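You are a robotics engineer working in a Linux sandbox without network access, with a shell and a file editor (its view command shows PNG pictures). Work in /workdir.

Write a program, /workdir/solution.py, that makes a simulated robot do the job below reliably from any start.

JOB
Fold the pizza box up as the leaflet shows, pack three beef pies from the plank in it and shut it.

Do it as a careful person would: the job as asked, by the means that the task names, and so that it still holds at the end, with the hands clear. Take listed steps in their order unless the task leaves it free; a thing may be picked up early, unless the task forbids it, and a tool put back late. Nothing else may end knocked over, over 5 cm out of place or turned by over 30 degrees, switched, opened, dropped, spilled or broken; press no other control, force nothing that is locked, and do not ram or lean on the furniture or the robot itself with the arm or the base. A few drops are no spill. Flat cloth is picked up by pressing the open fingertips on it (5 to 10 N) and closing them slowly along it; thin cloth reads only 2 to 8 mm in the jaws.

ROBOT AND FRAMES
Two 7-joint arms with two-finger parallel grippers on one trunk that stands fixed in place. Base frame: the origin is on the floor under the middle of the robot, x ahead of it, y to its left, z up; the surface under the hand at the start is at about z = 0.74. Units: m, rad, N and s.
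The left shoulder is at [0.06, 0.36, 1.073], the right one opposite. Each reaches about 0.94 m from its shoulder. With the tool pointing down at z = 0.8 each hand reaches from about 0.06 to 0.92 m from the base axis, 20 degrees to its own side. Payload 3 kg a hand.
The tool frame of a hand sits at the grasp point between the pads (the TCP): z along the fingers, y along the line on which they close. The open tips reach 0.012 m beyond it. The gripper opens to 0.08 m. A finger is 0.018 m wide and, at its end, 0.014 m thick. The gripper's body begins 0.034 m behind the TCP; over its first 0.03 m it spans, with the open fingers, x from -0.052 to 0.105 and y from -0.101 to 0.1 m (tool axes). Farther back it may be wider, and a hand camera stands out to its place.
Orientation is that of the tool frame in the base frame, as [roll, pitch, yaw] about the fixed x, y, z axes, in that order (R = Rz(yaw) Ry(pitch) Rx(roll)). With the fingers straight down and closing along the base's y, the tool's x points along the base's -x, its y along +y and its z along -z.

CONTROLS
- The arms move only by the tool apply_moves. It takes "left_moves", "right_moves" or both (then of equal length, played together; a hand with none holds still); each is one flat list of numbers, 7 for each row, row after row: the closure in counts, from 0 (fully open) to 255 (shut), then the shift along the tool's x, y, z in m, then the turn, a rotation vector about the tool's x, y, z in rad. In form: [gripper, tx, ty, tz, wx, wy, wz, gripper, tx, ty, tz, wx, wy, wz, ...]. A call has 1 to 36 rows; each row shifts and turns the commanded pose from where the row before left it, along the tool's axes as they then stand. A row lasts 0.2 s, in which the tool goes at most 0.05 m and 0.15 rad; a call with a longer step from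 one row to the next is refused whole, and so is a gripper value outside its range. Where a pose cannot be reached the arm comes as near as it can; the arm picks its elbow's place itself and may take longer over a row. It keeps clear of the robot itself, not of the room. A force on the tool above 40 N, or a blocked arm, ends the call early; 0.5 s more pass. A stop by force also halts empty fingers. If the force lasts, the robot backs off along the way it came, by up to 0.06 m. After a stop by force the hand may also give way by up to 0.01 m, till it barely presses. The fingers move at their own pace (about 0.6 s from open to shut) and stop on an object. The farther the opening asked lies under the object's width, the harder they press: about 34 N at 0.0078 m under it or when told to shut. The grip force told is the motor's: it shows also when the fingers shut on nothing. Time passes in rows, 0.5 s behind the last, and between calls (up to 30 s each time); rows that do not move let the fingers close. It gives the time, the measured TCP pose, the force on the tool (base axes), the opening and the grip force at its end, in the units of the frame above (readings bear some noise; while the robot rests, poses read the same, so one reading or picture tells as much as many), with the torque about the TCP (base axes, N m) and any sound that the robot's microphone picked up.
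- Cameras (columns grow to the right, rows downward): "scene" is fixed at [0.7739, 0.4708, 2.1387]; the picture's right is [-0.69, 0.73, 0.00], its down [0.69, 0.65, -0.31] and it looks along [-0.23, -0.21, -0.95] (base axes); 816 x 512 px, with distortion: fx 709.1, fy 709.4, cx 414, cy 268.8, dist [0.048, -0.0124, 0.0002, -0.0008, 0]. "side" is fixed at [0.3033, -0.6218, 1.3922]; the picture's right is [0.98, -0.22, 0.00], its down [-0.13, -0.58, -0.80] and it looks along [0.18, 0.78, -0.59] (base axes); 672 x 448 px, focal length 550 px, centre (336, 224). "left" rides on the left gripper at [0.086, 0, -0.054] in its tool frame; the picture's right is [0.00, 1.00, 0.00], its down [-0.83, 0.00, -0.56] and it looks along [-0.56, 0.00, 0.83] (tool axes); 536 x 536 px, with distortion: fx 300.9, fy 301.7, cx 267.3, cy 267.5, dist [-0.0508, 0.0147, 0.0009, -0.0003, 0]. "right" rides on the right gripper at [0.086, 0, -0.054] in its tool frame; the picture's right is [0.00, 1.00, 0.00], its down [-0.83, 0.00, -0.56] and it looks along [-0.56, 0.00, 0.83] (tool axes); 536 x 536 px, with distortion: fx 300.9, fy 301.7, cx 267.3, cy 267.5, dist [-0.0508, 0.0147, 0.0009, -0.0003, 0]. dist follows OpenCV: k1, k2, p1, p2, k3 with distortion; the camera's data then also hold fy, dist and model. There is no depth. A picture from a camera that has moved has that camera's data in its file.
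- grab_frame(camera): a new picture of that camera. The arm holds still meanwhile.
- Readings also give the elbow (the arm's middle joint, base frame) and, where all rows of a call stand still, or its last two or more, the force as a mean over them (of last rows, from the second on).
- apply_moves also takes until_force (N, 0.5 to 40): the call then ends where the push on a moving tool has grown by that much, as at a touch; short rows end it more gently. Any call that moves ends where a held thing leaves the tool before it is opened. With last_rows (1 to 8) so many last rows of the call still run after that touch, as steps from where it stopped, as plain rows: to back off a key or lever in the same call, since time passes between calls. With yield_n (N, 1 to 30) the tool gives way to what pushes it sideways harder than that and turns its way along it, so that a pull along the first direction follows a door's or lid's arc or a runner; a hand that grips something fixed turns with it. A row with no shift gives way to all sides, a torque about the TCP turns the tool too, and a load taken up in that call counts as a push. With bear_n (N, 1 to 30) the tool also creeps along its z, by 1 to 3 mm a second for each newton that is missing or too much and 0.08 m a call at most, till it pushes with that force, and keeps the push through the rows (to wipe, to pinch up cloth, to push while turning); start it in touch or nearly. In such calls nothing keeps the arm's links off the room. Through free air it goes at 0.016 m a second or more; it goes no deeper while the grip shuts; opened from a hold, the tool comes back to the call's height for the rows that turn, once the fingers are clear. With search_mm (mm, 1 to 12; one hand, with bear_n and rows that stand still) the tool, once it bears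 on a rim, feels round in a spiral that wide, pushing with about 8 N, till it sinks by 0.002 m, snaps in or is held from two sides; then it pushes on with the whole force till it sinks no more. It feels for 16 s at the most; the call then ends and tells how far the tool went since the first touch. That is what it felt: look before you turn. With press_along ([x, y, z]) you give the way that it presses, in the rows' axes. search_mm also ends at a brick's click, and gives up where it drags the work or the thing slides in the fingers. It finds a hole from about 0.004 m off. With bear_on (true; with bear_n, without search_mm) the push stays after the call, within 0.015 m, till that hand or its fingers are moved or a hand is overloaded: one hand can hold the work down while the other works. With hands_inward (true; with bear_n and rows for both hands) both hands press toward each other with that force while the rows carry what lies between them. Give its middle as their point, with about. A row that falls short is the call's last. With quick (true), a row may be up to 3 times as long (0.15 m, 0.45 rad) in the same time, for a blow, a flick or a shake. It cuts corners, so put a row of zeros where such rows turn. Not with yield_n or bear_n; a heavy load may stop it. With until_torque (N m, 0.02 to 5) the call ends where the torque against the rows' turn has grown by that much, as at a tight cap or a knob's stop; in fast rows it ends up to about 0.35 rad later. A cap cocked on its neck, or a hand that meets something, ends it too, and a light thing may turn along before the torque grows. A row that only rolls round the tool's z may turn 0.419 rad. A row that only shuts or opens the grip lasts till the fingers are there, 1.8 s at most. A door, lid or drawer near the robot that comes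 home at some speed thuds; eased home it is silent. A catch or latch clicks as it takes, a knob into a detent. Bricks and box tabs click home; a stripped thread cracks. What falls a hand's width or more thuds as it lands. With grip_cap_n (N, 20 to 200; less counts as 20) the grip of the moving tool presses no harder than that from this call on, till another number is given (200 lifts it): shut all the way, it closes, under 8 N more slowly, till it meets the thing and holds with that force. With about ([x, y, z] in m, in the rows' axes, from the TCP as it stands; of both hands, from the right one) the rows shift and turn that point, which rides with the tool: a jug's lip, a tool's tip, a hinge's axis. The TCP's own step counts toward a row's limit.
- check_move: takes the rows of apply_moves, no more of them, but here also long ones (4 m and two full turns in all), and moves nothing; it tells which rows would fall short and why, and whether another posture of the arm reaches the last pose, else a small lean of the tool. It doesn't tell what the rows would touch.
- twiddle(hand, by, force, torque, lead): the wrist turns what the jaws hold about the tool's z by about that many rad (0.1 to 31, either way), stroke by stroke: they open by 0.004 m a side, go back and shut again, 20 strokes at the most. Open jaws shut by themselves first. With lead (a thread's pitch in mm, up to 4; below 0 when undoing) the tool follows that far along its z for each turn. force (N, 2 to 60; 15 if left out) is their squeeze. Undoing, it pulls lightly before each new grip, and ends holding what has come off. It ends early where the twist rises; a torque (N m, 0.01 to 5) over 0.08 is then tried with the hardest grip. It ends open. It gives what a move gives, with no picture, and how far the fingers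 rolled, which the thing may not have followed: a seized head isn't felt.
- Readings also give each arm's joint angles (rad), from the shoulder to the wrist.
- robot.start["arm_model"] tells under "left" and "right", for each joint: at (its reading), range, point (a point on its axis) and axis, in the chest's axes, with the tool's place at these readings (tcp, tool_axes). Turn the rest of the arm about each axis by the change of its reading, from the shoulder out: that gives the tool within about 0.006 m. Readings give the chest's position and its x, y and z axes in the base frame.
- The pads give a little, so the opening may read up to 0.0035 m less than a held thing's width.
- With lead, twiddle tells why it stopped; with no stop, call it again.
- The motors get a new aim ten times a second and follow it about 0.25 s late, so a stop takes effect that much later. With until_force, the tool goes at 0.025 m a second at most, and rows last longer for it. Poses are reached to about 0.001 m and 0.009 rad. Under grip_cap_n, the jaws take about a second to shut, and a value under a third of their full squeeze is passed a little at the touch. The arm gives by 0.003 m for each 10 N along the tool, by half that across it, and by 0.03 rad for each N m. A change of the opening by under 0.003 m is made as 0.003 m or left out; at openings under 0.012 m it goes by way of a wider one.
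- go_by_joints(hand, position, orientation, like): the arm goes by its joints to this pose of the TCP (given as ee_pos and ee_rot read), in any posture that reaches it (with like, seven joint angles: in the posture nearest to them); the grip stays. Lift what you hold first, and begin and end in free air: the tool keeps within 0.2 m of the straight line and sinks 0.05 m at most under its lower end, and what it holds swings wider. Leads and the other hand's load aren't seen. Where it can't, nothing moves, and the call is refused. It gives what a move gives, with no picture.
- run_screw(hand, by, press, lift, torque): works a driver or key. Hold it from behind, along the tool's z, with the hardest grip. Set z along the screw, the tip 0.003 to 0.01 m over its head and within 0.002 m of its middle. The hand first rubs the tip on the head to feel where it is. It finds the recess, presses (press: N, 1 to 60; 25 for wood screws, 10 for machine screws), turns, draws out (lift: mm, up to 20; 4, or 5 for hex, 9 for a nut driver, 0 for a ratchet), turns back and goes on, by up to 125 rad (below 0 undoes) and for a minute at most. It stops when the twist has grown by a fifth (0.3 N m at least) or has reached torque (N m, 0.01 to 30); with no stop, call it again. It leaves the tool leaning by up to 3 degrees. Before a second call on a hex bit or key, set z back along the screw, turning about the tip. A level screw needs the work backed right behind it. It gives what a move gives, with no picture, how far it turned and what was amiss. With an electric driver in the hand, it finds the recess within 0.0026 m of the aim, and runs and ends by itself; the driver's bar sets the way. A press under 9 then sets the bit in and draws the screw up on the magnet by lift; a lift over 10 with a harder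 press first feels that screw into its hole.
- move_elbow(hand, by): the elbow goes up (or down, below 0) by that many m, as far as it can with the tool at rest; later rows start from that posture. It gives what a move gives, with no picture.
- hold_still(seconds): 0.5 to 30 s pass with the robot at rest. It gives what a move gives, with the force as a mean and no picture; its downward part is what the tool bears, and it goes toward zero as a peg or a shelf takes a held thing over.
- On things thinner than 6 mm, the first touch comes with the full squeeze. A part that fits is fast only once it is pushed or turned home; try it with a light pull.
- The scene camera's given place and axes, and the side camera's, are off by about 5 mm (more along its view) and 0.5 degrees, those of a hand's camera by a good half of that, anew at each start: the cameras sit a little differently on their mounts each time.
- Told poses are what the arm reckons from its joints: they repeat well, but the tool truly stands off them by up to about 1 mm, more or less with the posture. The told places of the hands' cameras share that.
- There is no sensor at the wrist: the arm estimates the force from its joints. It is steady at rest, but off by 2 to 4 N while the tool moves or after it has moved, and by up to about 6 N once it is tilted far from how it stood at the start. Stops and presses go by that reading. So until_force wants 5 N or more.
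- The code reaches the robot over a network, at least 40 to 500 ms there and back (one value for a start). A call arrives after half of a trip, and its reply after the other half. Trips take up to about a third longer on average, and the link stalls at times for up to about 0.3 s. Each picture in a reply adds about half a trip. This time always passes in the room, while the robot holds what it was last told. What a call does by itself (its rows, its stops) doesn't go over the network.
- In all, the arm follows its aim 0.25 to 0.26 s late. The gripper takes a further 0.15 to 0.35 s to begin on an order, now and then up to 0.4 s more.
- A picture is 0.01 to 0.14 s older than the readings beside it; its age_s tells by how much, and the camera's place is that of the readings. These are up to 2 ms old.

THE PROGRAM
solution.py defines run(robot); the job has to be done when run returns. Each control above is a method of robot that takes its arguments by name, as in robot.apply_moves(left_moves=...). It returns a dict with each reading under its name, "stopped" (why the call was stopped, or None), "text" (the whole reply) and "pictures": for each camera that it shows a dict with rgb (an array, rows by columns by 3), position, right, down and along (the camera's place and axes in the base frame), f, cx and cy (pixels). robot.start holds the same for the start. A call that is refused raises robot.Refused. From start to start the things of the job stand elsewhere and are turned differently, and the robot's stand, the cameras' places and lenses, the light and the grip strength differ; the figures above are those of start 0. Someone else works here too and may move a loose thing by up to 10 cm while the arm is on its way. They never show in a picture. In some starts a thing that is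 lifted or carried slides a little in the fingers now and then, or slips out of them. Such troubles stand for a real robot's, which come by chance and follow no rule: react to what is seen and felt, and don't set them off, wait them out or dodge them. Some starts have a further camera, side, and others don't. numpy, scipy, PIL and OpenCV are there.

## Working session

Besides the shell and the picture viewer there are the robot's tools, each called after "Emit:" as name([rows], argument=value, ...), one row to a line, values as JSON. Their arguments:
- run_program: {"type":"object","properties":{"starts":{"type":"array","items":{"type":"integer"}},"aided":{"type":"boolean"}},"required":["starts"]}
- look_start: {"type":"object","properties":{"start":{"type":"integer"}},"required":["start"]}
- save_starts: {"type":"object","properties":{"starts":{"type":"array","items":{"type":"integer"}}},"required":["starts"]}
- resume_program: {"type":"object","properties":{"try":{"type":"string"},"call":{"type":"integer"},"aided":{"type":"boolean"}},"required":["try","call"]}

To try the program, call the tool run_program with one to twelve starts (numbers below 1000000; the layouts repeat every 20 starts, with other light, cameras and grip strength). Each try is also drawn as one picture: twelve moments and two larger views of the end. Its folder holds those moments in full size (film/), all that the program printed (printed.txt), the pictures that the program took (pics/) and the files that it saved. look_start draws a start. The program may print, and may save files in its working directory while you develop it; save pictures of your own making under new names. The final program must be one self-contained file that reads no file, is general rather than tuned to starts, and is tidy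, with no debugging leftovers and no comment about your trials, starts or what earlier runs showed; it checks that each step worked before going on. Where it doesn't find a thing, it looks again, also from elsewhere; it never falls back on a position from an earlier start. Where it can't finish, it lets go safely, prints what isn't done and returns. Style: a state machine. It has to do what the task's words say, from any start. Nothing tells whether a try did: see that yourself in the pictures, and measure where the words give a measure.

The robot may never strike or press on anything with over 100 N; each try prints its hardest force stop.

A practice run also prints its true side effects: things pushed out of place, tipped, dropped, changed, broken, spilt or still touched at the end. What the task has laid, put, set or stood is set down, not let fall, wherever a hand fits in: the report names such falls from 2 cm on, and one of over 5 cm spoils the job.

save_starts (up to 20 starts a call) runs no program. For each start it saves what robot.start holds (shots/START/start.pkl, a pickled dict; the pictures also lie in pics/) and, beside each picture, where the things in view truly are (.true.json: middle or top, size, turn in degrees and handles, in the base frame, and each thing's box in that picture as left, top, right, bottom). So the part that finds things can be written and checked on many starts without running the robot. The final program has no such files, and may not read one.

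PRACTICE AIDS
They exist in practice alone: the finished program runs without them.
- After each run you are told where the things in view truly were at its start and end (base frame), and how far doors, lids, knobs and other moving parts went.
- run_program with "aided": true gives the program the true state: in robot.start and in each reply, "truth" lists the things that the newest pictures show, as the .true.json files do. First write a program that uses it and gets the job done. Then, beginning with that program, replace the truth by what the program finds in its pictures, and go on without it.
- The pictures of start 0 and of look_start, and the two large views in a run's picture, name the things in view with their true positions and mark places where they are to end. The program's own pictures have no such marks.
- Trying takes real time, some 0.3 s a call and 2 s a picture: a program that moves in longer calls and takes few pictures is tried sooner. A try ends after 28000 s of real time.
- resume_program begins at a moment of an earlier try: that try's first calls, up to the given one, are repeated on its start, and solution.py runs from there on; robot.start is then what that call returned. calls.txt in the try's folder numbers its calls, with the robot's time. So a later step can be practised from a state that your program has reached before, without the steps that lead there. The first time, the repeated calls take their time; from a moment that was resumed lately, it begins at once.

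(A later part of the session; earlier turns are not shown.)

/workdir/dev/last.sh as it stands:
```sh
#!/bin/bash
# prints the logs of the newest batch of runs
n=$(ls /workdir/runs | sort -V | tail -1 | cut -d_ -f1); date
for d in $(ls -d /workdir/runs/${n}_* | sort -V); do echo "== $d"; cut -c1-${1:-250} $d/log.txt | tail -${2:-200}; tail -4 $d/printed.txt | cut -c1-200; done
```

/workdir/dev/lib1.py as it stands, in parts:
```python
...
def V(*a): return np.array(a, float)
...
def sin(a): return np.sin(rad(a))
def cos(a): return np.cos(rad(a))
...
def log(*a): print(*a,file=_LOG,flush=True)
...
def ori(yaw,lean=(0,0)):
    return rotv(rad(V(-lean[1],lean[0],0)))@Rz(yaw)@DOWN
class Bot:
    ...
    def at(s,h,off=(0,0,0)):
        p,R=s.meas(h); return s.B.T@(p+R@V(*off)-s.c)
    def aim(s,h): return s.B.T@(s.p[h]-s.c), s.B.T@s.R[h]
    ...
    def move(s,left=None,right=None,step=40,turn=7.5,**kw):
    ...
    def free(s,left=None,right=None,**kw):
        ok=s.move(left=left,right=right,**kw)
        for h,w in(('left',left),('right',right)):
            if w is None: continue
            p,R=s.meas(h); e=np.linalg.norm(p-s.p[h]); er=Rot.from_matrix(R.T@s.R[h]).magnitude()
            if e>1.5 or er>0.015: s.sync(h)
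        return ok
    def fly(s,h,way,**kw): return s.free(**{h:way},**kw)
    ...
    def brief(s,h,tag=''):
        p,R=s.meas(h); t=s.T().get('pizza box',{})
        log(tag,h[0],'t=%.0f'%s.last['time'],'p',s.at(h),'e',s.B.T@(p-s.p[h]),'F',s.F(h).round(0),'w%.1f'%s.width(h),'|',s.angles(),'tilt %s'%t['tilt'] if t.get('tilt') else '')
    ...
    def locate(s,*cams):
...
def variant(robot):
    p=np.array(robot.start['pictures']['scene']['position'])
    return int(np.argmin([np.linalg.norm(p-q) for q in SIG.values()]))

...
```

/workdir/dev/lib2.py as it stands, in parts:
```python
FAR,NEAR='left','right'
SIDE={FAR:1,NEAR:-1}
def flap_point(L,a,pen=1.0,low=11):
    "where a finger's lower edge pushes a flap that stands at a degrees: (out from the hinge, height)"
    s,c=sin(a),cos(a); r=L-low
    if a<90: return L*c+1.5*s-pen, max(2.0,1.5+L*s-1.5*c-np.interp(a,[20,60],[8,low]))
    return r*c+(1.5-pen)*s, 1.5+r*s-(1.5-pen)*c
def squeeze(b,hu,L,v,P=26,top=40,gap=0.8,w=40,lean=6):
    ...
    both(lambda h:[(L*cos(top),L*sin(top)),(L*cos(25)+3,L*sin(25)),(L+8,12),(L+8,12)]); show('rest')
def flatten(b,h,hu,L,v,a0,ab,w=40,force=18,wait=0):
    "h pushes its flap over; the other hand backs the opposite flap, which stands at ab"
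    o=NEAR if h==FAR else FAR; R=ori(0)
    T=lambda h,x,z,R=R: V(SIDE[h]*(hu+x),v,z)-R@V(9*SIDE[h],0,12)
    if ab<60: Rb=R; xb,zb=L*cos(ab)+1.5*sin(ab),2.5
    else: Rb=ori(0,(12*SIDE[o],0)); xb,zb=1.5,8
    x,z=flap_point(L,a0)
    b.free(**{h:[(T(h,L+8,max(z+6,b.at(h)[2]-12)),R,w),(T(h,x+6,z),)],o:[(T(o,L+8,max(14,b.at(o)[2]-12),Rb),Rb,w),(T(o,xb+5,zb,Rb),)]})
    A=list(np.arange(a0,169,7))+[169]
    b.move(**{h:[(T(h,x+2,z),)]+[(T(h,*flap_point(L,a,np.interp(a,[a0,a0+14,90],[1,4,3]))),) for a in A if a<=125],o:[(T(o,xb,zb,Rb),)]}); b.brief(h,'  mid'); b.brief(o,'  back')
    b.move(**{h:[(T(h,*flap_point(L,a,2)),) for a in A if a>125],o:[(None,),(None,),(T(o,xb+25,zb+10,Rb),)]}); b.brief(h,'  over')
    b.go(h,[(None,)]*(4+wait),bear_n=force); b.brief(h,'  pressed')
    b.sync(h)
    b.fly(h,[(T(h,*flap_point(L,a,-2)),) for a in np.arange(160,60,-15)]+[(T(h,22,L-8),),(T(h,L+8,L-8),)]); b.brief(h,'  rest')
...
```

```bash
cd /workdir; dev/last.sh 170
```

```text
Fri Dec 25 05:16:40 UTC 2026
== /workdir/runs/025_start13
variant 0
box [462.3 -12.4] 3.0 
down t=7 l x3.7 z-0.0 F[-2. -3. -1.] r x4.1 z0.6 F[-1.  0.  2.]  [0.462, -0.012, 0.741]
lifted t=8 l x-0.1 z3.8 F[ 8. -2. -1.] r x-0.6 z2.7 F[-11.   0.  -1.]  [0.463, -0.012, 0.744]
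13 t=10 l x-1.1 z9.8 F[22. -3.  0.] r x-1.3 z10.7 F[-24.   0.  -1.] far=10.8 near=11.4 [0.463, -0.011, 0.742]
21 t=11 l x-2.4 z15.1 F[19. -3. -0.] r x-2.6 z15.4 F[-24.   0.   0.] far=17.7 near=17.5 [0.463, -0.011, 0.741]
top t=12 l x-9.1 z29.3 F[14.  0.  5.] r x-10.3 z29.7 F[-17.   1.   4.] far=35.9 near=36.0 [0.463, -0.011, 0.741]
rest t=14 l x8.0 z11.6 F[-1. -2.  0.] r x7.9 z11.9 F[ 2. -0.  2.] far=14.0 near=14.2 [0.463, -0.013, 0.742]
box [462.8 -12.6] 2.9 far=14.0 near=14.2
  at l t=19 p [77.3  0.4 42.7] e [1.3 0.4 2. ] F [ 3. -2.  2.] w40.1 | far=127.0 near=13.9 
  waited 0 l t=19 p [77.3  0.4 42.7] e [1.3 0.4 2. ] F [ 3. -2.  2.] w40.1 | far=127.0 near=13.9 
  rest l t=21 p [141.2   0.6  32.4] e [-0.6  0.6  0.2] F [-3. -2. -1.] w40.1 | far=63.4 near=14.0 
box [463.4 -12.6] 2.7 far=63.4 near=14.0
  at l t=23 p [76.7  0.4 42.3] e [0.7 0.4 1.6] F [ 2. -2.  0.] w40.1 | far=129.4 near=13.8 
  waited 5 l t=29 p [76.5  0.3 42.2] e [0.4 0.3 1.5] F [ 1. -2.  1.] w40.1 | far=129.7 near=13.8 
  rest l t=31 p [140.9   0.4  31.6] e [-1.   0.4 -0.6] F [-2. -2. -1.] w40.1 | far=75.4 near=13.8 
box [463.6 -12.6] 2.7 far=75.4 near=13.8
  at l t=33 p [76.4  0.1 42.2] e [0.3 0.1 1.5] F [ 1. -2.  2.] w40.1 | far=130.0 near=13.7 
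  waited 15 l t=48 p [76.4  0.1 42.1] e [0.3 0.1 1.4] F [ 1. -2.  2.] w39.8 | far=130.1 near=13.7 
  rest l t=50 p [141.7   0.7  32.4] e [-0.2  0.7  0.2] F [-1. -2. -0.] w40.1 | far=77.3 near=13.7 
box [463.6 -13.4] 2.7 far=77.3 near=13.7
  at l t=53 p [76.1  0.3 41.5] e [0.  0.3 0.8] F [-0. -4.  1.] w40.1 | far=130.8 near=13.5 
  waited 40 l t=94 p [76.2  0.4 41.4] e [0.1 0.4 0.7] F [ 0. -4.  1.] w40.1 | far=130.8 near=13.5 
  rest l t=96 p [141.5   0.1  32.7] e [-0.4  0.1  0.5] F [-4. -2. -1.] w40.1 | far=77.7 near=13.5 
box [463.6 -13.4] 2.7 far=77.7 near=13.5
  at r t=102 p [-78.4   0.8  41. ] e [-2.4  0.8  0.3] F [-7.  0. -0.] w40.1 | far=82.6 near=130.5 tilt 1
  waited 30 r t=133 p [-76.9   0.6  42. ] e [-0.8  0.6  1.3] F [-5.  0.  1.] w40.1 | far=81.0 near=131.7 tilt 1
  rest r t=135 p [-141.7    0.3   32.3] e [0.1 0.3 0.1] F [0. 0. 1.] w40.1 | far=79.8 near=77.7 
box [462.2 -14.8] 3.0 far=79.8 near=77.7
  at r t=137 p [-76.9   0.2  41.5] e [-0.8  0.2  0.8] F [-5. -1.  3.] w40.1 | far=80.9 near=130.9 
  waited 30 r t=167 p [-76.7   0.3  41.6] e [-0.6  0.3  0.9] F [-4. -1.  3.] w40.1 | far=80.9 near=130.9 
  rest r t=169 p [-142.3   -0.    32.7] e [-0.4 -0.   0.5] F [ 1. -0.  1.] w40.1 | far=79.8 near=77.7 
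box [462.2 -14.8] 3.0 far=79.8 near=77.7
box [461.2 -15. ] 3.1 far=77.7 near=77.6
box [461.2 -15. ] 3.1 far=77.7 near=77.6
== /workdir/runs/025_start33
variant 1
box [462.2 -12.4] 2.9 
down t=6 l x3.6 z0.1 F[ 1. -1.  3.] r x3.5 z0.4 F[-0. -1. -2.]  [0.462, -0.012, 0.741]
lifted t=8 l x0.4 z3.9 F[12. -2. -0.] r x-0.2 z2.4 F[-12.  -1.  -2.]  [0.463, -0.012, 0.744]
13 t=10 l x-1.0 z9.9 F[25.  0.  0.] r x-0.7 z9.8 F[-22.  -1.  -1.] far=11.6 near=11.2 [0.462, -0.011, 0.742]
21 t=11 l x-2.1 z16.0 F[22.  1.  0.] r x-1.8 z14.7 F[-22.  -1.  -1.] far=19.3 near=14.7 [0.463, -0.012, 0.742]
top t=12 l x-8.7 z29.6 F[16.  2.  3.] r x-9.3 z29.0 F[-18.  -1.   4.] far=35.8 near=35.6 [0.463, -0.012, 0.741]
rest t=14 l x7.7 z11.6 F[0. 0. 2.] r x8.4 z11.9 F[ 0. -1. -2.] far=13.8 near=13.8 [0.463, -0.012, 0.742]
box [462.6 -11.8] 3.2 far=13.8 near=13.8
  at l t=19 p [93.6  0.7 49.8] e [1.9 0.7 0.8] F [7. 0. 2.] w40.0 | far=99.2 near=13.7 
  waited 0 l t=19 p [93.6  0.7 49.8] e [1.9 0.7 0.8] F [7. 0. 2.] w40.0 | far=99.2 near=13.7 
  rest l t=20 p [140.1  -1.1  33.3] e [-0.8 -1.1 -0.1] F [-1. -1.  3.] w40.0 | far=48.3 near=13.8 
box [463.2 -11.8] 3.0 far=48.3 near=13.8
  at l t=23 p [92.7 -0.6 49.9] e [ 1.  -0.6  0.9] F [6. 0. 2.] w40.0 | far=100.6 near=14.0 
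  waited 5 l t=28 p [92.3 -0.8 49.7] e [ 0.6 -0.8  0.7] F [5. 0. 2.] w40.0 | far=101.5 near=14.0 
  rest l t=30 p [140.7   0.3  33.2] e [-0.1  0.3 -0.2] F [-0. -1.  2.] w40.0 | far=58.0 near=13.9 
box [463.2 -12.2] 3.0 far=58.0 near=13.9
  at l t=32 p [92.3 -0.5 49.5] e [ 0.6 -0.5  0.5] F [6. 0. 3.] w40.0 | far=101.8 near=14.1 
  waited 15 l t=48 p [92.3 -0.7 49.5] e [ 0.6 -0.7  0.5] F [6. 0. 4.] w40.0 | far=101.9 near=14.1 
  rest l t=49 p [139.7  -0.3  32.9] e [-1.2 -0.3 -0.5] F [-1. -0.  3.] w40.0 | far=59.6 near=14.0 
box [463.2 -12.2] 3.0 far=59.6 near=14.0
  at l t=51 p [92.2 -0.2 49.6] e [ 0.5 -0.2  0.6] F [5. 1. 2.] w40.0 | far=102.0 near=14.1 
  waited 40 l t=92 p [92.1 -0.4 49.7] e [ 0.4 -0.4  0.7] F [5. 1. 2.] w40.0 | far=102.1 near=14.1 
  rest l t=94 p [140.   -0.6  32.9] e [-0.9 -0.6 -0.5] F [0. 1. 1.] w40.0 | far=59.7 near=14.0 
box [463.2 -12.2] 3.0 far=59.7 near=14.0
  at r t=100 p [-84.7   0.4  46.1] e [-1.9  0.4  0.6] F [-7. -1.  2.] w40.0 | far=80.8 near=117.1 
  waited 30 r t=131 p [-84.4   0.2  46.2] e [-1.6  0.2  0.7] F [-6. -1.  2.] w40.0 | far=80.8 near=118.0 
  rest r t=133 p [-141.5   -0.7   33.2] e [-0.7 -0.7 -0.2] F [-1. -2. -0.] w40.0 | far=62.9 near=69.6 
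box [447.4 -14.2] 3.2 far=62.9 near=69.6
  at r t=135 p [-82.9   0.   46. ] e [-0.1  0.   0.5] F [-2. -1. -1.] w40.0 | far=80.0 near=97.0 
  waited 30 r t=165 p [-83.2   0.1  45.8] e [-0.4  0.1  0.3] F [-2. -1. -1.] w40.0 | far=80.1 near=96.6 
  rest r t=167 p [-140.9   -0.1   33.8] e [-0.1 -0.1  0.4] F [-0.  0. -1.] w40.0 | far=62.3 near=69.6 
box [446.8 -14.6] 3.4 far=62.3 near=69.6
box [445.4 -14.8] 3.4 far=59.7 near=69.6
box [445.4 -14.8] 3.4 far=59.7 near=69.6
```

```bash
cd /workdir; python3 - <<'EOF'
s=open('dev/lib2.py').read()
s=s[:s.index('def flatten')]
s+='''def overbend(b,h,hu,L,v,a0,ab,a1,wait=7,w=40):
    "h pushes its flap over; the other hand backs the opposite flap, which stands at ab"
    o=NEAR if h==FAR else FAR; R=ori(0)
    T=lambda h,x,z,R=R: V(SIDE[h]*(hu+x),v,z)-R@V(9*SIDE[h],0,12)
    if ab<45: Rb=R; xb,zb=L*cos(ab)+1.5*sin(ab),2.5
    else: Rb=ori(0,(12*SIDE[o],0)); xb,zb=1.5,8
    x,z=flap_point(L,a0)
    b.free(**{h:[(T(h,L+8,max(z+6,b.at(h)[2]-12)),R,w),(T(h,x+6,z),)],o:[(T(o,L+8,max(14,b.at(o)[2]-12),Rb),Rb,w),(T(o,xb+5,zb,Rb),)]})
    A=list(np.arange(a0,a1,8))+[a1]
    b.move(**{h:[(T(h,x+2,z),)]+[(T(h,*flap_point(L,a,np.interp(a,[a0,a0+14,90],[1,4,4]))),) for a in A],o:[(T(o,xb,zb,Rb),)]})
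    b.last=b.r.hold_still(seconds=wait); b.brief(h,'  over')
    b.fly(h,[(T(h,*flap_point(L,a,-3)),) for a in np.arange(a1,50,-15)]+[(T(h,L+8,L-12),)]); b.brief(h,'  rest')
def pair(b,hu,L,v,keys,a1,P=25):
    squeeze(b,hu,L,v,P); b.locate('side')
    overbend(b,FAR,hu,L,v,b.known[keys[0]],b.known[keys[1]],a1); b.locate('side')
    overbend(b,NEAR,hu,L,v,b.known[keys[1]],b.known[keys[0]],a1)
    b.free(**{h:[(V(SIDE[h]*(hu+L+15),v,50),ori(0)),(V(SIDE[h]*(hu+L+15),v,110),)] for h in SIDE}); b.locate('side')
def press(b,h,u,v,R,w=60,deep=8,z0=3):
    zc=z0+max((R@V(x,y,12))[2]*-1 for x in(-9,9) for y in(-w/2-14,w/2+14))
    b.fly(h,[(V(u,v,110),R,w),(V(u,v,zc+6),),(V(u,v,zc+1),)])
    b.go(h,[(V(u,v,zc-deep),)],step=2.5); b.brief(h,'press')
def unpress(b,h,z=110):
    p,_=b.aim(h); b.fly(h,[(p+Z*6,),(p+Z*14,),(V(*p[:2],z),)])
def sweep(b,h,su,sv,R,top=148,wait=4,z=14):
    E=V(su*94,sv*93.2,z+12)
    def P(e,pen=0,r=36):
        d=V(-su*sin(e),sv*cos(e),0); n=V(su*cos(e),sv*sin(e),0)
        return E+r*d+n*(1.5+14*abs(n[0])+9*abs(n[1])-pen)
    p=P(0,-16)
    b.fly(h,[(V(*p[:2],90),R,0),(p,)])
    b.go(h,[(P(e),) for e in np.linspace(0,top,14)]); b.last=b.r.hold_still(seconds=wait); b.brief(h,'  swept')
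    p=P(60); b.fly(h,[(P(e),) for e in np.linspace(top,60,6)]+[(V(*p[:2],90),)]); b.brief(h,'  rest')
def edge_lift(b,h,R,H,L,sv,top=55,d=6,gap=0.8,w=20):
    off=V(9*np.sign((R.T@V(0,-sv,0))[0]),0,12); T=lambda x,z: V(0,sv*(H+x),z)-R@off
    b.fly(h,[(T(L+6,80),R,w),(T(L+5,6),),(T(L+5,3),)]); b.go(h,[(T(L+5,2.5),)]*2); bias=b.at(h)-T(L+5,2.5)
    go=lambda way: b.go(h,[(T(x,z)-bias,) for x,z in way])
    go([(L+4,gap)]*2); b.brief(h,'  down')
    go([(L+1,gap),(L-1,gap),(L-3,gap),(L-d+1,gap+0.5),(L-d,gap+2.5)]); b.brief(h,'  preload')
    go([((L-d)*cos(a),gap+(L-d)*sin(a)) for a in np.linspace(7,top,9)]); b.brief(h,'  top')
    go([(L*cos(top),L*sin(top)),(L*cos(top-15)+3,L*sin(top-15)),(L+8,15),(L+8,15)]); b.brief(h,'  rest')
    return T
def tray(b):
    b.free(right=(V(-100,-200,160),ori(0)),left=(V(100,200,160),ori(0),40))
    pair(b,91.5,47.5,0,('far','near'),134)
    b.free(right=[(V(-100,-200,130),ori(45))],left=[(V(100,200,130),ori(-45))])
    press(b,'left',0,170,ori(-90))
    for s in(1,-1):
        log('EAR back',s); sweep(b,'right',s,-1,ori(90))
    unpress(b,'left'); b.fly('right',(V(0,-170,110),ori(90))); b.locate('side')
    press(b,'right',0,-170,ori(90))
    for s in(1,-1):
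        log('EAR front',s); sweep(b,'left',s,1,ori(-90))
    b.fly('left',(V(0,200,110),ori(-90))); unpress(b,'right'); b.locate('left','side')
'''
open('dev/lib2.py','w').write(s)
EOF
cat > dev/e16.py <<'EOF'
def run(robot):
    k=variant(robot); log('variant',k)
    b=Bot(robot); b.locate('side'); tray(b)
    b.fly('right',(V(0,-100,110),ori(0)))
    press(b,'right',0,-50,ori(0,(8,0)),w=40,deep=10)
    T=edge_lift(b,'left',ori(-90,(0,-4)),147,49,1,top=55,d=(6,5)[k]); b.locate('left','side')
    L=49; a0=b.known['top']+b.known['inner']+b.known['front']
    x,z=flap_point(L,a0); b.fly('left',(T(x+5,z),))
    for part in np.array_split(np.arange(a0,156,7),5):
        b.go('left',[(T(*flap_point(L,a,2)),) for a in part]); b.brief('left','  roll %.0f'%part[-1])
    b.last=robot.hold_still(seconds=4); b.brief('left','  held')
    b.fly('left',[(T(*flap_point(L,a,-3)),) for a in np.arange(150,40,-15)]); b.brief('left','  rest'); b.locate('left','side')
EOF
cat dev/lib1.py dev/lib2.py dev/e16.py > solution.py
```

```text
(no output)
```

Emit:
run_program(starts=[13,33], aided=true)

```text
start 13: the program ran to its end; ended at 138 s after 71 calls; force stops 3, the hardest at 43 N; side effects: pz box is still touched; picture: runs/026_start13/film.png
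truly, at the start (base frame, m): pizza box middle [0.462, -0.012, 0.741], turned -177.0 degrees; beef pie middle [0.536, 0.318, 0.766], turned -100.0 degrees; pizza box inside top [0.462, -0.014, 0.743], turned -177.0 degrees; beef pie middle [0.344, 0.354, 0.766], turned -20.0 degrees; beef pie middle [0.438, 0.324, 0.766], turned -60.0 degrees; plank middle [0.439, 0.33, 0.746], turned 80.0 degrees; pizza box right side middle [0.347, -0.018, 0.741], turned to 0.0 degrees (shut 90.0, open 0.0); pizza box back wall middle [0.468, -0.133, 0.741], turned to -0.0 degrees (shut 90.0, open 0.0); pizza box right back ear middle [0.353, -0.138, 0.741], turned to 0.0 degrees (shut 90.0, open 0.0); pizza box front wall middle [0.456, 0.108, 0.741], turned to -0.0 degrees (shut 90.0, open 0.0); pizza box right front ear middle [0.341, 0.104, 0.741], turned to -0.0 degrees (shut 90.0, open 0.0); pizza box left side middle [0.578, -0.007, 0.741], turned to 0.0 degrees (shut 90.0, open 0.0); pizza box wall top middle [0.455, 0.136, 0.741], turned to -0.0 degrees (shut 90.0, open 0.0); pizza box left back ear middle [0.584, -0.127, 0.741], turned to 0.0 degrees (shut 90.0, open 0.0); pizza box inner wall middle [0.453, 0.162, 0.741], turned to 0.0 degrees (shut 90.0, open 0.0); pizza box lid middle [0.474, -0.248, 0.741], turned to 0.0 degrees (shut 90.0, open 0.0)
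truly, at the end (base frame, m): pizza box middle [0.374, -0.086, 0.741], turned -175.0 degrees; beef pie middle [0.536, 0.318, 0.766], turned -100.0 degrees; pizza box inside top [0.374, -0.088, 0.743], turned -175.0 degrees; beef pie middle [0.344, 0.354, 0.766], turned -20.0 degrees; beef pie middle [0.438, 0.324, 0.766], turned -60.0 degrees; pizza box right side middle [0.278, -0.094, 0.765], turned to 78.5 degrees (shut 90.0, open 0.0); pizza box inner wall middle [0.359, 0.084, 0.756], turned to 32.3 degrees (shut 90.0, open 0.0); pizza box front wall middle [0.364, 0.034, 0.742], turned to 1.0 degrees (shut 90.0, open 0.0); pizza box left side middle [0.476, -0.077, 0.763], turned to 62.9 degrees (shut 90.0, open 0.0); pizza box wall top middle [0.361, 0.062, 0.742], turned to 1.4 degrees (shut 90.0, open 0.0); pizza box right front ear middle [0.267, 0.028, 0.765], turned to -0.7 degrees (shut 90.0, open 0.0); pizza box back wall middle [0.384, -0.206, 0.741], turned to 0.0 degrees (shut 90.0, open 0.0); pizza box left front ear middle [0.46, 0.044, 0.766], turned to 11.7 degrees (shut 90.0, open 0.0); pizza box right back ear middle [0.288, -0.214, 0.765], turned to -0.7 degrees (shut 90.0, open 0.0); pizza box left back ear middle [0.482, -0.197, 0.765], turned to 10.7 degrees (shut 90.0, open 0.0); plank middle [0.439, 0.33, 0.746], turned 80.0 degrees
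truly, parts that move: pizza box right side turns from 90 (shut) to 0 (open) degrees: 0 at the start, 0 to 134.8 on the way, 78.5 at the end; pizza box back wall turns from 90 (shut) to 0 (open) degrees: -0 at the start, -0.9 to 0.3 on the way, 0 at the end; pizza box right back ear turns from 90 (shut) to 0 (open) degrees: 0 at the start, -0.7 to 0 on the way, -0.7 at the end; pizza box front wall turns from 90 (shut) to 0 (open) degrees: -0 at the start, -0.1 to 2.2 on the way, 1 at the end; pizza box right front ear turns from 90 (shut) to 0 (open) degrees: -0 at the start, -0.8 to -0 on the way, -0.7 at the end; pizza box left side turns from 90 (shut) to 0 (open) degrees: 0 at the start, 0 to 133.3 on the way, 62.9 at the end; pizza box wall top turns from 90 (shut) to 0 (open) degrees: -0 at the start, -0.2 to 10.3 on the way, 1.4 at the end; pizza box left back ear turns from 90 (shut) to 0 (open) degrees: 0 at the start, 0 to 14.9 on the way, 10.7 at the end

start 33: the program ran to its end; ended at 140 s after 71 calls; force stops 4, the hardest at 40 N; side effects: pz box is still touched; picture: runs/026_start33/film.png
truly, at the start (base frame, m): pizza box middle [0.462, -0.012, 0.741], turned -177.0 degrees; beef pie middle [0.536, 0.319, 0.766], turned -100.0 degrees; pizza box inside top [0.462, -0.014, 0.743], turned -177.0 degrees; beef pie middle [0.343, 0.354, 0.766], turned -20.0 degrees; beef pie middle [0.438, 0.325, 0.766], turned -60.0 degrees; plank middle [0.439, 0.33, 0.746], turned 80.0 degrees; pizza box left side middle [0.578, -0.006, 0.741], turned to 0.0 degrees (shut 90.0, open 0.0); pizza box left back ear middle [0.584, -0.126, 0.741], turned to 0.0 degrees (shut 90.0, open 0.0); box leaflet middle [0.769, -0.042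, 0.873], turned -85.0 degrees; pizza box back wall middle [0.468, -0.133, 0.741], turned to -0.0 degrees (shut 90.0, open 0.0); pizza box left front ear middle [0.571, 0.116, 0.741], turned to -0.0 degrees (shut 90.0, open 0.0); pizza box front wall middle [0.456, 0.108, 0.741], turned to -0.0 degrees (shut 90.0, open 0.0); pizza box wall top middle [0.455, 0.136, 0.741], turned to -0.0 degrees (shut 90.0, open 0.0); pizza box right side middle [0.347, -0.018, 0.741], turned to 0.0 degrees (shut 90.0, open 0.0); pizza box inner wall middle [0.453, 0.163, 0.741], turned to 0.0 degrees (shut 90.0, open 0.0); pizza box right back ear middle [0.353, -0.138, 0.741], turned to 0.0 degrees (shut 90.0, open 0.0)
truly, at the end (base frame, m): pizza box middle [0.373, -0.097, 0.741], turned -179.0 degrees; beef pie middle [0.536, 0.319, 0.766], turned -100.0 degrees; pizza box inside top [0.373, -0.099, 0.743], turned -179.0 degrees; beef pie middle [0.343, 0.354, 0.766], turned -20.0 degrees; beef pie middle [0.438, 0.325, 0.766], turned -60.0 degrees; pizza box front wall middle [0.371, 0.024, 0.741], turned to 0.0 degrees (shut 90.0, open 0.0); pizza box right side middle [0.276, -0.098, 0.765], turned to 79.0 degrees (shut 90.0, open 0.0); pizza box left side middle [0.475, -0.096, 0.763], turned to 63.0 degrees (shut 90.0, open 0.0); pizza box inner wall middle [0.371, 0.076, 0.752], turned to 26.3 degrees (shut 90.0, open 0.0); pizza box wall top middle [0.371, 0.051, 0.742], turned to 0.1 degrees (shut 90.0, open 0.0); pizza box left front ear middle [0.469, 0.026, 0.765], turned to 10.2 degrees (shut 90.0, open 0.0); pizza box right front ear middle [0.275, 0.024, 0.765], turned to -1.1 degrees (shut 90.0, open 0.0); pizza box back wall middle [0.374, -0.218, 0.741],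 turned to 0.0 degrees (shut 90.0, open 0.0); plank middle [0.439, 0.33, 0.746], turned 80.0 degrees; pizza box left back ear middle [0.473, -0.216, 0.764], turned to 7.4 degrees (shut 90.0, open 0.0); pizza box right back ear middle [0.277, -0.218, 0.765], turned to -1.1 degrees (shut 90.0, open 0.0)
truly, parts that move: pizza box left side turns from 90 (shut) to 0 (open) degrees: 0 at the start, 0 to 133.8 on the way, 63 at the end; pizza box left back ear turns from 90 (shut) to 0 (open) degrees: 0 at the start, 0 to 13.6 on the way, 7.4 at the end; pizza box back wall turns from 90 (shut) to 0 (open) degrees: -0 at the start, -0.5 to 0.9 on the way, 0 at the end; pizza box left front ear turns from 90 (shut) to 0 (open) degrees: -0 at the start, -0.2 to 14.3 on the way, 10.2 at the end; pizza box front wall turns from 90 (shut) to 0 (open) degrees: -0 at the start, -0.1 to 2.2 on the way, 0 at the end; pizza box wall top turns from 90 (shut) to 0 (open) degrees: -0 at the start, -0.1 to 12.1 on the way, 0.1 at the end; pizza box right side turns from 90 (shut) to 0 (open) degrees: 0 at the start, 0 to 135.9 on the way, 79 at the end; pizza box inner wall turns from 90 (shut) to 0 (open) degrees: 0 at the start, 0 to 61.1 on the way, 26.3 at the end
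```

```bash
cd /workdir; dev/last.sh 190 | grep -v "^down\|^lifted\|^13\|^21"
```

```text
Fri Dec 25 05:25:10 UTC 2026
== /workdir/runs/026_start13
variant 0
box [462.3 -12.4] 3.0 
top t=12 l x-9.3 z30.1 F[14.  1.  5.] r x-9.9 z28.7 F[-18.  -1.   4.] far=37.3 near=34.7 [0.463, -0.012, 0.741]
rest t=14 l x8.2 z11.3 F[-1. -2.  0.] r x7.7 z12.3 F[ 2. -0.  2.] far=14.8 near=13.4 [0.462, -0.013, 0.741]
box [462.4 -13.4] 2.7 far=14.8 near=13.4
  over l t=26 p [75.  -0.1 39.7] e [ 1.6 -0.1  1.7] F [ 1. -2.  1.] w40.1 | far=133.3 near=13.3 
  rest l t=28 p [156.7   0.5  48. ] e [0.7 0.5 0.5] F [-2. -1. -1.] w40.1 | far=78.1 near=13.3 
box [462.6 -13.6] 2.7 far=78.1 near=13.3
  over r t=41 p [-74.4   0.5  39.2] e [-1.   0.5  1.2] F [-6.  0.  3.] w40.1 | far=89.1 near=134.8 
  rest r t=43 p [-156.2    0.4   47.7] e [-0.2  0.4  0.2] F [ 2. -0. -1.] w40.1 | far=78.7 near=79.2 
box [460.8 -14.8] 3.0 far=78.1 near=79.2
press l t=50 p [ -0.1 170.7  14.9] e [-0.1  0.7  7.9] F [-8.  1. 20.] w59.8 | far=78.1 
EAR back 1
  STOP stopped in row 9 (left hand): the force on the tool passed its limit at 40 N (the readings
  swept r t=60 p [  66.1 -124.5   29.6] e [ 1.2 -0.8  0.3] F [-1.  0.  0.] w0.0 | far=84.1 fBe=13.9 
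  rest r t=62 p [  72.1 -126.1   89.3] e [0. 0. 0.] F [-0. -1. -1.] w0.0 | far=78.1 near=78.8 fBe=11.3 
EAR back -1
  swept r t=72 p [-59.7 -72.2  25.9] e [-0.2  0.1 -0.1] F [-0. -1.  0.] w0.0 | far=78.1 near=78.8 fBe=11.3 
  rest r t=74 p [ -71.3 -125.8   90.1] e [-0.3 -0.5  0.1] F [-0.  1. -1.] w0.0 | fBe=11.3 
box [413.   23.9] -6.4 far=78.1 fBe=11.3
press r t=80 p [   0.3 -169.7   15. ] e [0.3 0.3 8. ] F [-5. -1. 23.] w60.0 | fBe=11.3 
EAR front 1
  STOP stopped in row 10 (right hand): the force on the tool passed its limit at 40 N (the readin
  swept l t=89 p [ 65.4 122.3  30.1] e [0.5 1.3 0.2] F [-2. -2.  0.] w0.0 | far=82.2 fFe=14.2 fBe=10.9 
  rest l t=92 p [ 71.1 126.2  90.5] e [0.1 0.9 0.5] F [-1. -5. -1.] w0.0 | far=78.1 fFe=12.1 fBe=10.9 
EAR front -1
  swept l t=102 p [-59.   72.6  25.7] e [ 0.6  0.3 -0.3] F [-0. -4. -1.] w0.0 | far=78.1 fFe=12.1 fBe=10.9 
  rest l t=105 p [-70.9 125.3  89.5] e [ 0.1 -0.1 -0.5] F [-1. -2. -1.] w0.0 | far=78.1 fFe=12.1 fBe=10.9 
box [364.9 -12.4] 4.0 far=78.1 fFe=12.1 fBe=10.9
press r t=114 p [ -0.7 -50.   16.1] e [-0.7  0.  10. ] F [-8. -7. 29.] w39.6 | far=78.1 near=78.5 fFe=12.1 fBe=10.9 
  down l t=118 p [  0.5 207.7  13.6] e [0.5 0.1 0.9] F [-2. -2. -0.] w19.9 | far=78.1 near=78.5 fFe=12.1 fBe=10.9 
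  preload l t=119 p [  0.9 204.3  14.2] e [ 0.9  6.7 -1. ] F [-1. 16. -1.] w19.9 | far=78.1 near=78.5 fFe=12.1 fBe=10.9 top=1.7 inner=1.7 
  top l t=122 p [  0.4 181.6  49.4] e [0.4 2.3 1.5] F [-2.  4.  3.] w19.9 | far=78.1 near=78.5 fFe=12.1 fBe=10.9 top=10.3 inner=51.3 
  rest l t=123 p [  0.2 211.8  27. ] e [0.2 0.2 0.1] F [-1. -3. -1.] w19.9 | far=70.3 near=78.5 fFe=12.1 fBe=10.9 inner=22.2 
box [366.4 -13. ] 4.4 far=70.3 near=78.5 fFe=12.1 fBe=10.9 inner=22.2
  roll 45 l t=125 p [  0.2 192.7  39.2] e [0.2 3.7 1.5] F [-3.  8.  6.] w19.9 | far=70.3 near=78.5 fFe=12.1 fBe=10.9 top=4.4 inner=41.6 
  roll 73 l t=127 p [  0.1 174.   50.4] e [0.1 4.9 0.9] F [-3. 11.  6.] w19.9 | far=63.8 near=78.5 fFe=13.3 fBe=10.9 top=8.7 inner=63.5 
  STOP stopped in row 4 (left hand): the force on the tool passed its limit at 43 N (the readings
  roll 101 l t=128 p [  0.3 160.1  52.1] e [0. 0. 0.] F [-2.  1. -1.] w19.9 | far=62.1 near=78.5 fFe=11.8 fBe=10.7 front=2.2 top=7.3 inner=52.9 
  roll 129 l t=129 p [ -0.2 131.3  43.6] e [-0.2  0.4  0.2] F [-1. -1.  0.] w19.9 | far=62.8 near=78.5 fFe=11.7 fBe=10.7 front=2.2 top=4.5 inner=47.0 
  roll 150 l t=131 p [  0.1 122.1  33.3] e [0.1 0.  0.5] F [-2.  0.  2.] w19.9 | far=62.9 near=78.5 fFe=11.7 fBe=10.7 top=1.6 inner=40.0 
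  held l t=135 p [  0.1 122.2  33.1] e [0.1 0.1 0.3] F [-2. -1.  0.] w19.9 | far=62.9 near=78.5 fFe=11.7 fBe=10.7 top=1.6 inner=39.7 
  rest l t=137 p [ -0.4 193.7  38.2] e [-0.4 -0.1  0.4] F [-3. -1. -0.] w19.9 | far=62.9 near=78.5 fFe=11.7 fBe=10.7 inner=32.3 
box [374. -86.] 4.9 far=62.9 near=78.5 fFe=11.7 fBe=10.7 inner=32.3
== /workdir/runs/026_start33
variant 1
box [462.2 -12.4] 2.9 
  STOP stopped in row 2 (right hand): the force on the tool passed its limit at 40 N (the reading
top t=12 l x-8.5 z28.9 F[17.  2.  3.] r x-9.7 z30.1 F[-19.  -1.   7.] far=34.0 near=37.2 [0.463, -0.012, 0.741]
rest t=14 l x8.1 z12.6 F[0. 0. 2.] r x8.1 z11.2 F[-1. -1. -1.] far=12.2 near=14.0 [0.464, -0.013, 0.742]
box [464.  -12.6] 2.9 far=12.2 near=14.0
  over l t=27 p [75.2 -0.  40.4] e [ 1.8 -0.   2.4] F [5. 1. 4.] w40.0 | far=133.8 near=14.0 
  rest l t=29 p [155.3   0.   47.9] e [-0.7  0.   0.4] F [-0.  1.  1.] w40.0 | far=78.5 near=14.0 
box [464.6 -12.6] 2.7 far=78.5 near=14.0
  over r t=42 p [-75.   -0.   38.8] e [-1.6 -0.   0.8] F [-6.  1.  1.] w40.0 | far=89.0 near=135.9 nFe=-2.0 nBe=-2.2 
  rest r t=44 p [-155.6   -0.7   47.5] e [ 0.4 -0.7  0. ] F [ 1.  0. -1.] w40.0 | far=79.3 near=79.8 
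box [462.2 -13.8] 3.0 far=78.5 near=79.8
press l t=52 p [ -0.1 170.2  14.9] e [-0.1  0.2  7.9] F [-6.  3. 22.] w59.9 | near=79.8 
EAR back 1
  STOP stopped in row 11 (left hand): the force on the tool passed its limit at 40 N (the reading
  swept r t=61 p [  59.4 -111.4   28.1] e [ 0.4 -0.6  0.4] F [-0. -2. -1.] w0.0 | far=86.1 fBe=13.0 
  rest r t=64 p [  71.4 -126.    90.6] e [ 0.4 -0.7  0.6] F [-1. -2. -0.] w0.0 | far=78.5 near=79.3 fBe=11.0 
EAR back -1
  swept r t=74 p [-59.2 -72.7  26.6] e [ 0.3 -0.4  0.6] F [0. 0. 0.] w0.0 | far=78.4 near=79.3 fBe=10.9 
  rest r t=76 p [ -71.5 -125.7   90.4] e [-0.5 -0.4  0.4] F [ 0. -1. -2.] w0.0 | far=78.4 fBe=10.9 
box [414.   23.9] -6.7 far=78.4 fBe=10.9
press r t=82 p [   0.1 -169.9   15. ] e [0.1 0.1 8. ] F [-6. -5. 19.] w60.5 | fBe=10.9 
EAR front 1
  STOP stopped in row 9 (right hand): the force on the tool passed its limit at 40 N (the reading
  swept l t=91 p [ 67.9 124.6  30.2] e [ 0.1 -0.1  0.1] F [-0. -0.  2.] w0.0 | far=88.1 fFe=14.3 fBe=10.6 
  rest l t=93 p [ 71.  126.   89.9] e [ 0.   0.7 -0.1] F [-0. -1.  0.] w0.0 | far=78.5 fFe=10.4 fBe=7.2 
EAR front -1
  swept l t=104 p [-60.1  72.2  25. ] e [-0.5 -0.1 -1. ] F [1. 1. 0.] w0.0 | far=78.5 fFe=10.3 fBe=7.2 
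  rest l t=106 p [-72.2 124.4  89.2] e [0. 0. 0.] F [0. 0. 1.] w0.0 | far=78.5 fFe=10.3 fBe=7.2 
box [370.2 -17.3] -0.1 far=78.5 near=79.1 fFe=10.3 fBe=7.2
press r t=115 p [  0.5 -49.7  15.8] e [0.5 0.3 9.7] F [-7. -8. 25.] w40.3 | far=78.5 near=79.1 fFe=10.3 fBe=7.2 
  down l t=119 p [ -0.  208.8  13.4] e [ 1.1  0.4 -0.1] F [-1.  0.  2.] w19.9 | far=78.5 near=79.1 fFe=10.3 fBe=7.2 
  preload l t=121 p [ -0.4 204.9  15.1] e [ 0.7  5.5 -0.9] F [ 0. 17.  1.] w19.9 | far=78.5 near=79.1 fFe=10.3 fBe=7.2 
  top l t=123 p [ -0.2 183.4  51.4] e [0.9 2.8 1.9] F [ 0. 12.  8.] w19.9 | far=74.9 near=79.1 fFe=10.9 fBe=7.3 top=12.1 inner=47.5 
  rest l t=124 p [ -0.3 212.6  28.1] e [0.7 0.2 0.4] F [-1. -1.  3.] w19.9 | far=68.3 near=79.1 fFe=10.3 fBe=7.3 inner=20.4 
box [371.2 -17.2] -0.0 far=68.3 near=79.1 fFe=10.3 fBe=7.3 inner=20.4
  roll 43 l t=127 p [  0.7 193.   37.9] e [0.7 3.2 1. ] F [-0. 11.  6.] w19.9 | far=68.3 near=79.1 fFe=10.3 fBe=7.3 top=5.9 inner=38.7 
  roll 71 l t=128 p [  0.9 175.1  49.6] e [0.9 4.8 0.6] F [ 1. 16.  6.] w19.9 | far=59.1 near=79.1 fFe=12.1 fBe=7.3 top=9.0 inner=61.1 
  STOP stopped in row 4 (left hand): the force on the tool passed its limit at 40 N (the readings
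  roll 99 l t=130 p [  1.7 163.2  52.2] e [0. 0. 0.] F [0. 0. 0.] w19.9 | far=59.3 near=79.0 fFe=10.3 fBe=7.4 front=2.2 top=6.5 inner=50.0 tilt 1
  roll 127 l t=131 p [ -0.2 132.   43.6] e [-0.2  0.3 -0.4] F [-0.  2.  2.] w19.9 | far=63.0 near=79.0 fFe=10.2 fBe=7.4 top=4.0 inner=39.2 
  roll 155 l t=132 p [ -0.6 121.1  29.1] e [-0.6  0.7 -0.4] F [0. 4. 3.] w19.9 | far=63.0 near=79.0 fFe=10.2 fBe=7.4 inner=26.2 
  held l t=137 p [ -0.6 121.1  29.1] e [-0.6  0.7 -0.4] F [0. 3. 3.] w19.9 | far=63.0 near=79.0 fFe=10.2 fBe=7.4 inner=26.3 
  rest l t=139 p [ -1.8 194.1  37.3] e [0. 0. 0.] F [-0. -0.  2.] w19.9 | far=63.0 near=79.0 fFe=10.2 fBe=7.4 inner=26.3 
box [372.8 -97. ] 0.6 far=63.0 near=79.0 fFe=10.2 fBe=7.4 inner=26.3
```

```bash
cd /workdir; python3 - <<'EOF'
s=open('dev/lib2.py').read()
a=s.index('def sweep'); e=s.index('def edge_lift')
s=s[:a]+'''def sweep(b,h,su,sv,top=145,wait=4,z=16):
    R=ori(0,(6*su,0)); E=V(su*93,sv*93.2,z)-R@V(0,0,12)
    def P(e,pen=0,r=38):
        d=V(-su*sin(e),sv*cos(e),0); n=V(su*cos(e),sv*sin(e),0)
        return E+r*d+n*(1.5+9*abs(n[0])+15*abs(n[1])-pen)
    p=P(0,-16)
    b.fly(h,[(V(*p[:2],90),R,0),(p,)])
    b.go(h,[(P(e),) for e in np.linspace(0,top,14)]); b.last=b.r.hold_still(seconds=wait); b.brief(h,'  swept')
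    p=P(60); b.fly(h,[(P(e),) for e in np.linspace(top,60,6)]+[(V(*p[:2],90),)]); b.brief(h,'  rest')
'''+s[e:]
s=s.replace("sweep(b,'right',s,-1,ori(90))","sweep(b,'right',s,-1)").replace("sweep(b,'left',s,1,ori(-90))","sweep(b,'left',s,1)")
s=s.replace("b.free(right=[(V(-100,-200,130),ori(45))],left=[(V(100,200,130),ori(-45))])","b.free(right=[(V(-100,-200,130),ori(0))],left=[(V(100,200,130),ori(-45))])")
s=s.replace("b.fly('right',(V(0,-170,110),ori(90))); b.locate('side')","b.free(right=(V(0,-170,110),ori(90)),left=(V(0,200,110),ori(0))); b.locate('side')")
open('dev/lib2.py','w').write(s)
EOF
cat > dev/e17.py <<'EOF'
def raise_front(b,r=86):
    b.fly('right',(V(0,-100,110),ori(0)))
    press(b,'right',0,-72,ori(0,(8,0)),w=20,deep=9)
    T=edge_lift(b,'left',ori(-90,(0,-4)),147,49,1,top=50,d=5.5); b.locate('left','side')
    P=lambda a: T(96.5+r*cos(a)-147,max(2,1.5+r*sin(a)-13))
    b.fly('left',(T(52,2.5),))
    for part in np.array_split(np.arange(10,101,6),4):
        b.go('left',[(P(a),) for a in part]); b.brief('left','  raise %.0f'%part[-1])
    b.last=b.r.hold_still(seconds=3); b.brief('left','  held')
    b.fly('left',[(P(a),) for a in np.arange(90,40,-12)]+[(V(0,190,120),)]); b.brief('left','  rest')
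    unpress(b,'right'); b.free(right=(V(0,-170,110),ori(90)),left=(V(0,215,130),ori(0),42)); b.locate('left','side')
def roll_over(b,w=42):
    press(b,'right',0,-170,ori(90))
    A=lambda v,z,w=w: (V(0,v+14+w/2,z+12),ori(0),w)
    b.fly('left',[A(165,100),A(160,62)])
    for part in([(140,66),(120,72),(105,73)],[(90,72),(75,68),(62,62)],[(53,56),(48,50),(48,44)],[(48,38),(48,32),(48,26)],[(49,20),(50,15)]):
        b.go('left',[A(*q) for q in part],step=8); b.brief('left','  roll %s'%(part[-1],))
    for g in(32,22,14,8,4):
        b.go('left',[(V(0,max(93.2,101-g/2) if g<20 else 103-g/2,27),None,g),(None,),(None,)]); b.brief('left','  close %d'%g)
    b.go('left',[(None,None,40),(None,),(None,)]); b.brief('left','  open')
    b.fly('left',(V(0,93,120),)); unpress(b,'right'); b.locate('left','side')
def run(robot):
    k=variant(robot); log('variant',k)
    b=Bot(robot); b.locate('side'); tray(b)
    raise_front(b,(86,89)[k]); roll_over(b)
EOF
cat dev/lib1.py dev/lib2.py dev/e17.py > solution.py
```

```text
(no output)
```

Emit:
run_program(starts=[13,33], aided=true)

```text
start 13: the program ran to its end; ended at 168 s after 90 calls; force stops 3, the hardest at 44 N; side effects: none; picture: runs/027_start13/film.png
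truly, at the start (base frame, m): pizza box middle [0.462, -0.012, 0.741], turned -177.0 degrees; beef pie middle [0.536, 0.318, 0.766], turned -100.0 degrees; pizza box inside top [0.462, -0.014, 0.743], turned -177.0 degrees; beef pie middle [0.344, 0.354, 0.766], turned -20.0 degrees; beef pie middle [0.438, 0.324, 0.766], turned -60.0 degrees; plank middle [0.439, 0.33, 0.746], turned 80.0 degrees; pizza box right side middle [0.347, -0.018, 0.741], turned to 0.0 degrees (shut 90.0, open 0.0); pizza box back wall middle [0.468, -0.133, 0.741], turned to -0.0 degrees (shut 90.0, open 0.0); pizza box right back ear middle [0.353, -0.138, 0.741], turned to 0.0 degrees (shut 90.0, open 0.0); pizza box front wall middle [0.456, 0.108, 0.741], turned to -0.0 degrees (shut 90.0, open 0.0); pizza box right front ear middle [0.341, 0.104, 0.741], turned to -0.0 degrees (shut 90.0, open 0.0); pizza box left side middle [0.578, -0.007, 0.741], turned to 0.0 degrees (shut 90.0, open 0.0); pizza box wall top middle [0.455, 0.136, 0.741], turned to -0.0 degrees (shut 90.0, open 0.0); pizza box left back ear middle [0.584, -0.127, 0.741], turned to 0.0 degrees (shut 90.0, open 0.0); pizza box inner wall middle [0.453, 0.162, 0.741], turned to 0.0 degrees (shut 90.0, open 0.0); pizza box lid middle [0.474, -0.248, 0.741], turned to 0.0 degrees (shut 90.0, open 0.0)
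truly, at the end (base frame, m): pizza box middle [0.387, -0.049, 0.742], turned -173.0 degrees; beef pie middle [0.536, 0.318, 0.766], turned -100.0 degrees; pizza box inside top [0.387, -0.05, 0.743], turned -173.0 degrees; beef pie middle [0.344, 0.354, 0.766], turned -20.0 degrees; beef pie middle [0.438, 0.324, 0.766], turned -60.0 degrees; pizza box back wall middle [0.402, -0.168, 0.742], turned to -0.1 degrees (shut 90.0, open 0.0); pizza box front wall middle [0.372, 0.071, 0.742], turned to 0.3 degrees (shut 90.0, open 0.0); pizza box lid middle [0.416, -0.283, 0.741], turned to 0.0 degrees (shut 90.0, open 0.0); pizza box inner wall middle [0.366, 0.121, 0.756], turned to 32.7 degrees (shut 90.0, open 0.0); pizza box wall top middle [0.369, 0.098, 0.742], turned to 2.2 degrees (shut 90.0, open 0.0); pizza box left front ear middle [0.462, 0.083, 0.767], turned to 16.1 degrees (shut 90.0, open 0.0); pizza box left back ear middle [0.492, -0.156, 0.767], turned to 15.9 degrees (shut 90.0, open 0.0); pizza box right back ear middle [0.304, -0.18, 0.765], turned to -0.7 degrees (shut 90.0, open 0.0); pizza box right front ear middle [0.274, 0.061, 0.765], turned to -0.8 degrees (shut 90.0, open 0.0); pizza box right side middle [0.29, -0.061, 0.765], turned to 74.5 degrees (shut 90.0, open 0.0); pizza box right lid wing middle [0.312, -0.299, 0.742], turned to 0.8 degrees (shut 90.0, open 0.0)
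truly, parts that move: pizza box right side turns from 90 (shut) to 0 (open) degrees: 0 at the start, 0 to 135.5 on the way, 74.5 at the end; pizza box back wall turns from 90 (shut) to 0 (open) degrees: -0 at the start, -0.5 to 3.7 on the way, -0.1 at the end; pizza box right back ear turns from 90 (shut) to 0 (open) degrees: 0 at the start, -1.6 to 0 on the way, -0.7 at the end; pizza box front wall turns from 90 (shut) to 0 (open) degrees: -0 at the start, -0.2 to 2.4 on the way, 0.3 at the end; pizza box right front ear turns from 90 (shut) to 0 (open) degrees: -0 at the start, -1.5 to -0 on the way, -0.8 at the end; pizza box left side turns from 90 (shut) to 0 (open) degrees: 0 at the start, 0 to 134.2 on the way, 73.4 at the end; pizza box wall top turns from 90 (shut) to 0 (open) degrees: -0 at the start, -0.1 to 14.5 on the way, 2.2 at the end; pizza box left back ear turns from 90 (shut) to 0 (open) degrees: 0 at the start, -0.5 to 18.6 on the way, 15.9 at the end

start 33: the program ran to its end; ended at 171 s after 90 calls; force stops 4, the hardest at 40 N; side effects: none; picture: runs/027_start33/film.png
truly, at the start (base frame, m): pizza box middle [0.462, -0.012, 0.741], turned -177.0 degrees; beef pie middle [0.536, 0.319, 0.766], turned -100.0 degrees; pizza box inside top [0.462, -0.014, 0.743], turned -177.0 degrees; beef pie middle [0.343, 0.354, 0.766], turned -20.0 degrees; beef pie middle [0.438, 0.325, 0.766], turned -60.0 degrees; plank middle [0.439, 0.33, 0.746], turned 80.0 degrees; pizza box left side middle [0.578, -0.006, 0.741], turned to 0.0 degrees (shut 90.0, open 0.0); pizza box left back ear middle [0.584, -0.126, 0.741], turned to 0.0 degrees (shut 90.0, open 0.0); box leaflet middle [0.769, -0.042, 0.873], turned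 -85.0 degrees; pizza box back wall middle [0.468, -0.133, 0.741], turned to -0.0 degrees (shut 90.0, open 0.0); pizza box left front ear middle [0.571, 0.116, 0.741], turned to -0.0 degrees (shut 90.0, open 0.0); pizza box front wall middle [0.456, 0.108, 0.741], turned to -0.0 degrees (shut 90.0, open 0.0); pizza box wall top middle [0.455, 0.136, 0.741], turned to -0.0 degrees (shut 90.0, open 0.0); pizza box right side middle [0.347, -0.018, 0.741], turned to 0.0 degrees (shut 90.0, open 0.0); pizza box inner wall middle [0.453, 0.163, 0.741], turned to 0.0 degrees (shut 90.0, open 0.0); pizza box right back ear middle [0.353, -0.138, 0.741], turned to 0.0 degrees (shut 90.0, open 0.0)
truly, at the end (base frame, m): pizza box middle [0.338, 0.018, 0.742], turned 174.0 degrees; beef pie middle [0.536, 0.319, 0.766], turned -100.0 degrees; pizza box inside top [0.338, 0.016, 0.743], turned 174.0 degrees; beef pie middle [0.343, 0.354, 0.766], turned -20.0 degrees; beef pie middle [0.438, 0.325, 0.766], turned -60.0 degrees; pizza box back wall middle [0.326, -0.102, 0.742], turned to -0.2 degrees (shut 90.0, open 0.0); pizza box front wall middle [0.35, 0.138, 0.742], turned to 0.2 degrees (shut 90.0, open 0.0); pizza box lid middle [0.314, -0.217, 0.741], turned to 0.1 degrees (shut 90.0, open 0.0); pizza box inner wall middle [0.356, 0.187, 0.757], turned to 30.4 degrees (shut 90.0, open 0.0); pizza box wall top middle [0.353, 0.165, 0.742], turned to 6.7 degrees (shut 90.0, open 0.0); pizza box left front ear middle [0.44, 0.129, 0.767], turned to 19.6 degrees (shut 90.0, open 0.0); pizza box left back ear middle [0.417, -0.11, 0.767], turned to 17.2 degrees (shut 90.0, open 0.0); pizza box right back ear middle [0.224, -0.091, 0.763], turned to 1.3 degrees (shut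 90.0, open 0.0); pizza box right front ear middle [0.249, 0.15, 0.763], turned to 0.9 degrees (shut 90.0, open 0.0); pizza box left side middle [0.437, 0.008, 0.764], turned to 70.2 degrees (shut 90.0, open 0.0); pizza box right lid wing middle [0.208, -0.209, 0.742], turned to 0.7 degrees (shut 90.0, open 0.0)
truly, parts that move: pizza box left side turns from 90 (shut) to 0 (open) degrees: 0 at the start, 0 to 132.9 on the way, 70.2 at the end; pizza box left back ear turns from 90 (shut) to 0 (open) degrees: 0 at the start, 0 to 30.2 on the way, 17.2 at the end; pizza box back wall turns from 90 (shut) to 0 (open) degrees: -0 at the start, -0.5 to 2.1 on the way, -0.2 at the end; pizza box left front ear turns from 90 (shut) to 0 (open) degrees: -0 at the start, -1.5 to 22.3 on the way, 19.6 at the end; pizza box front wall turns from 90 (shut) to 0 (open) degrees: -0 at the start, -0.1 to 2.4 on the way, 0.2 at the end; pizza box wall top turns from 90 (shut) to 0 (open) degrees: -0 at the start, -0.1 to 22.2 on the way, 6.7 at the end; pizza box right side turns from 90 (shut) to 0 (open) degrees: 0 at the start, 0 to 134.1 on the way, 63.1 at the end; pizza box inner wall turns from 90 (shut) to 0 (open) degrees: 0 at the start, 0 to 60.3 on the way, 30.4 at the end
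```

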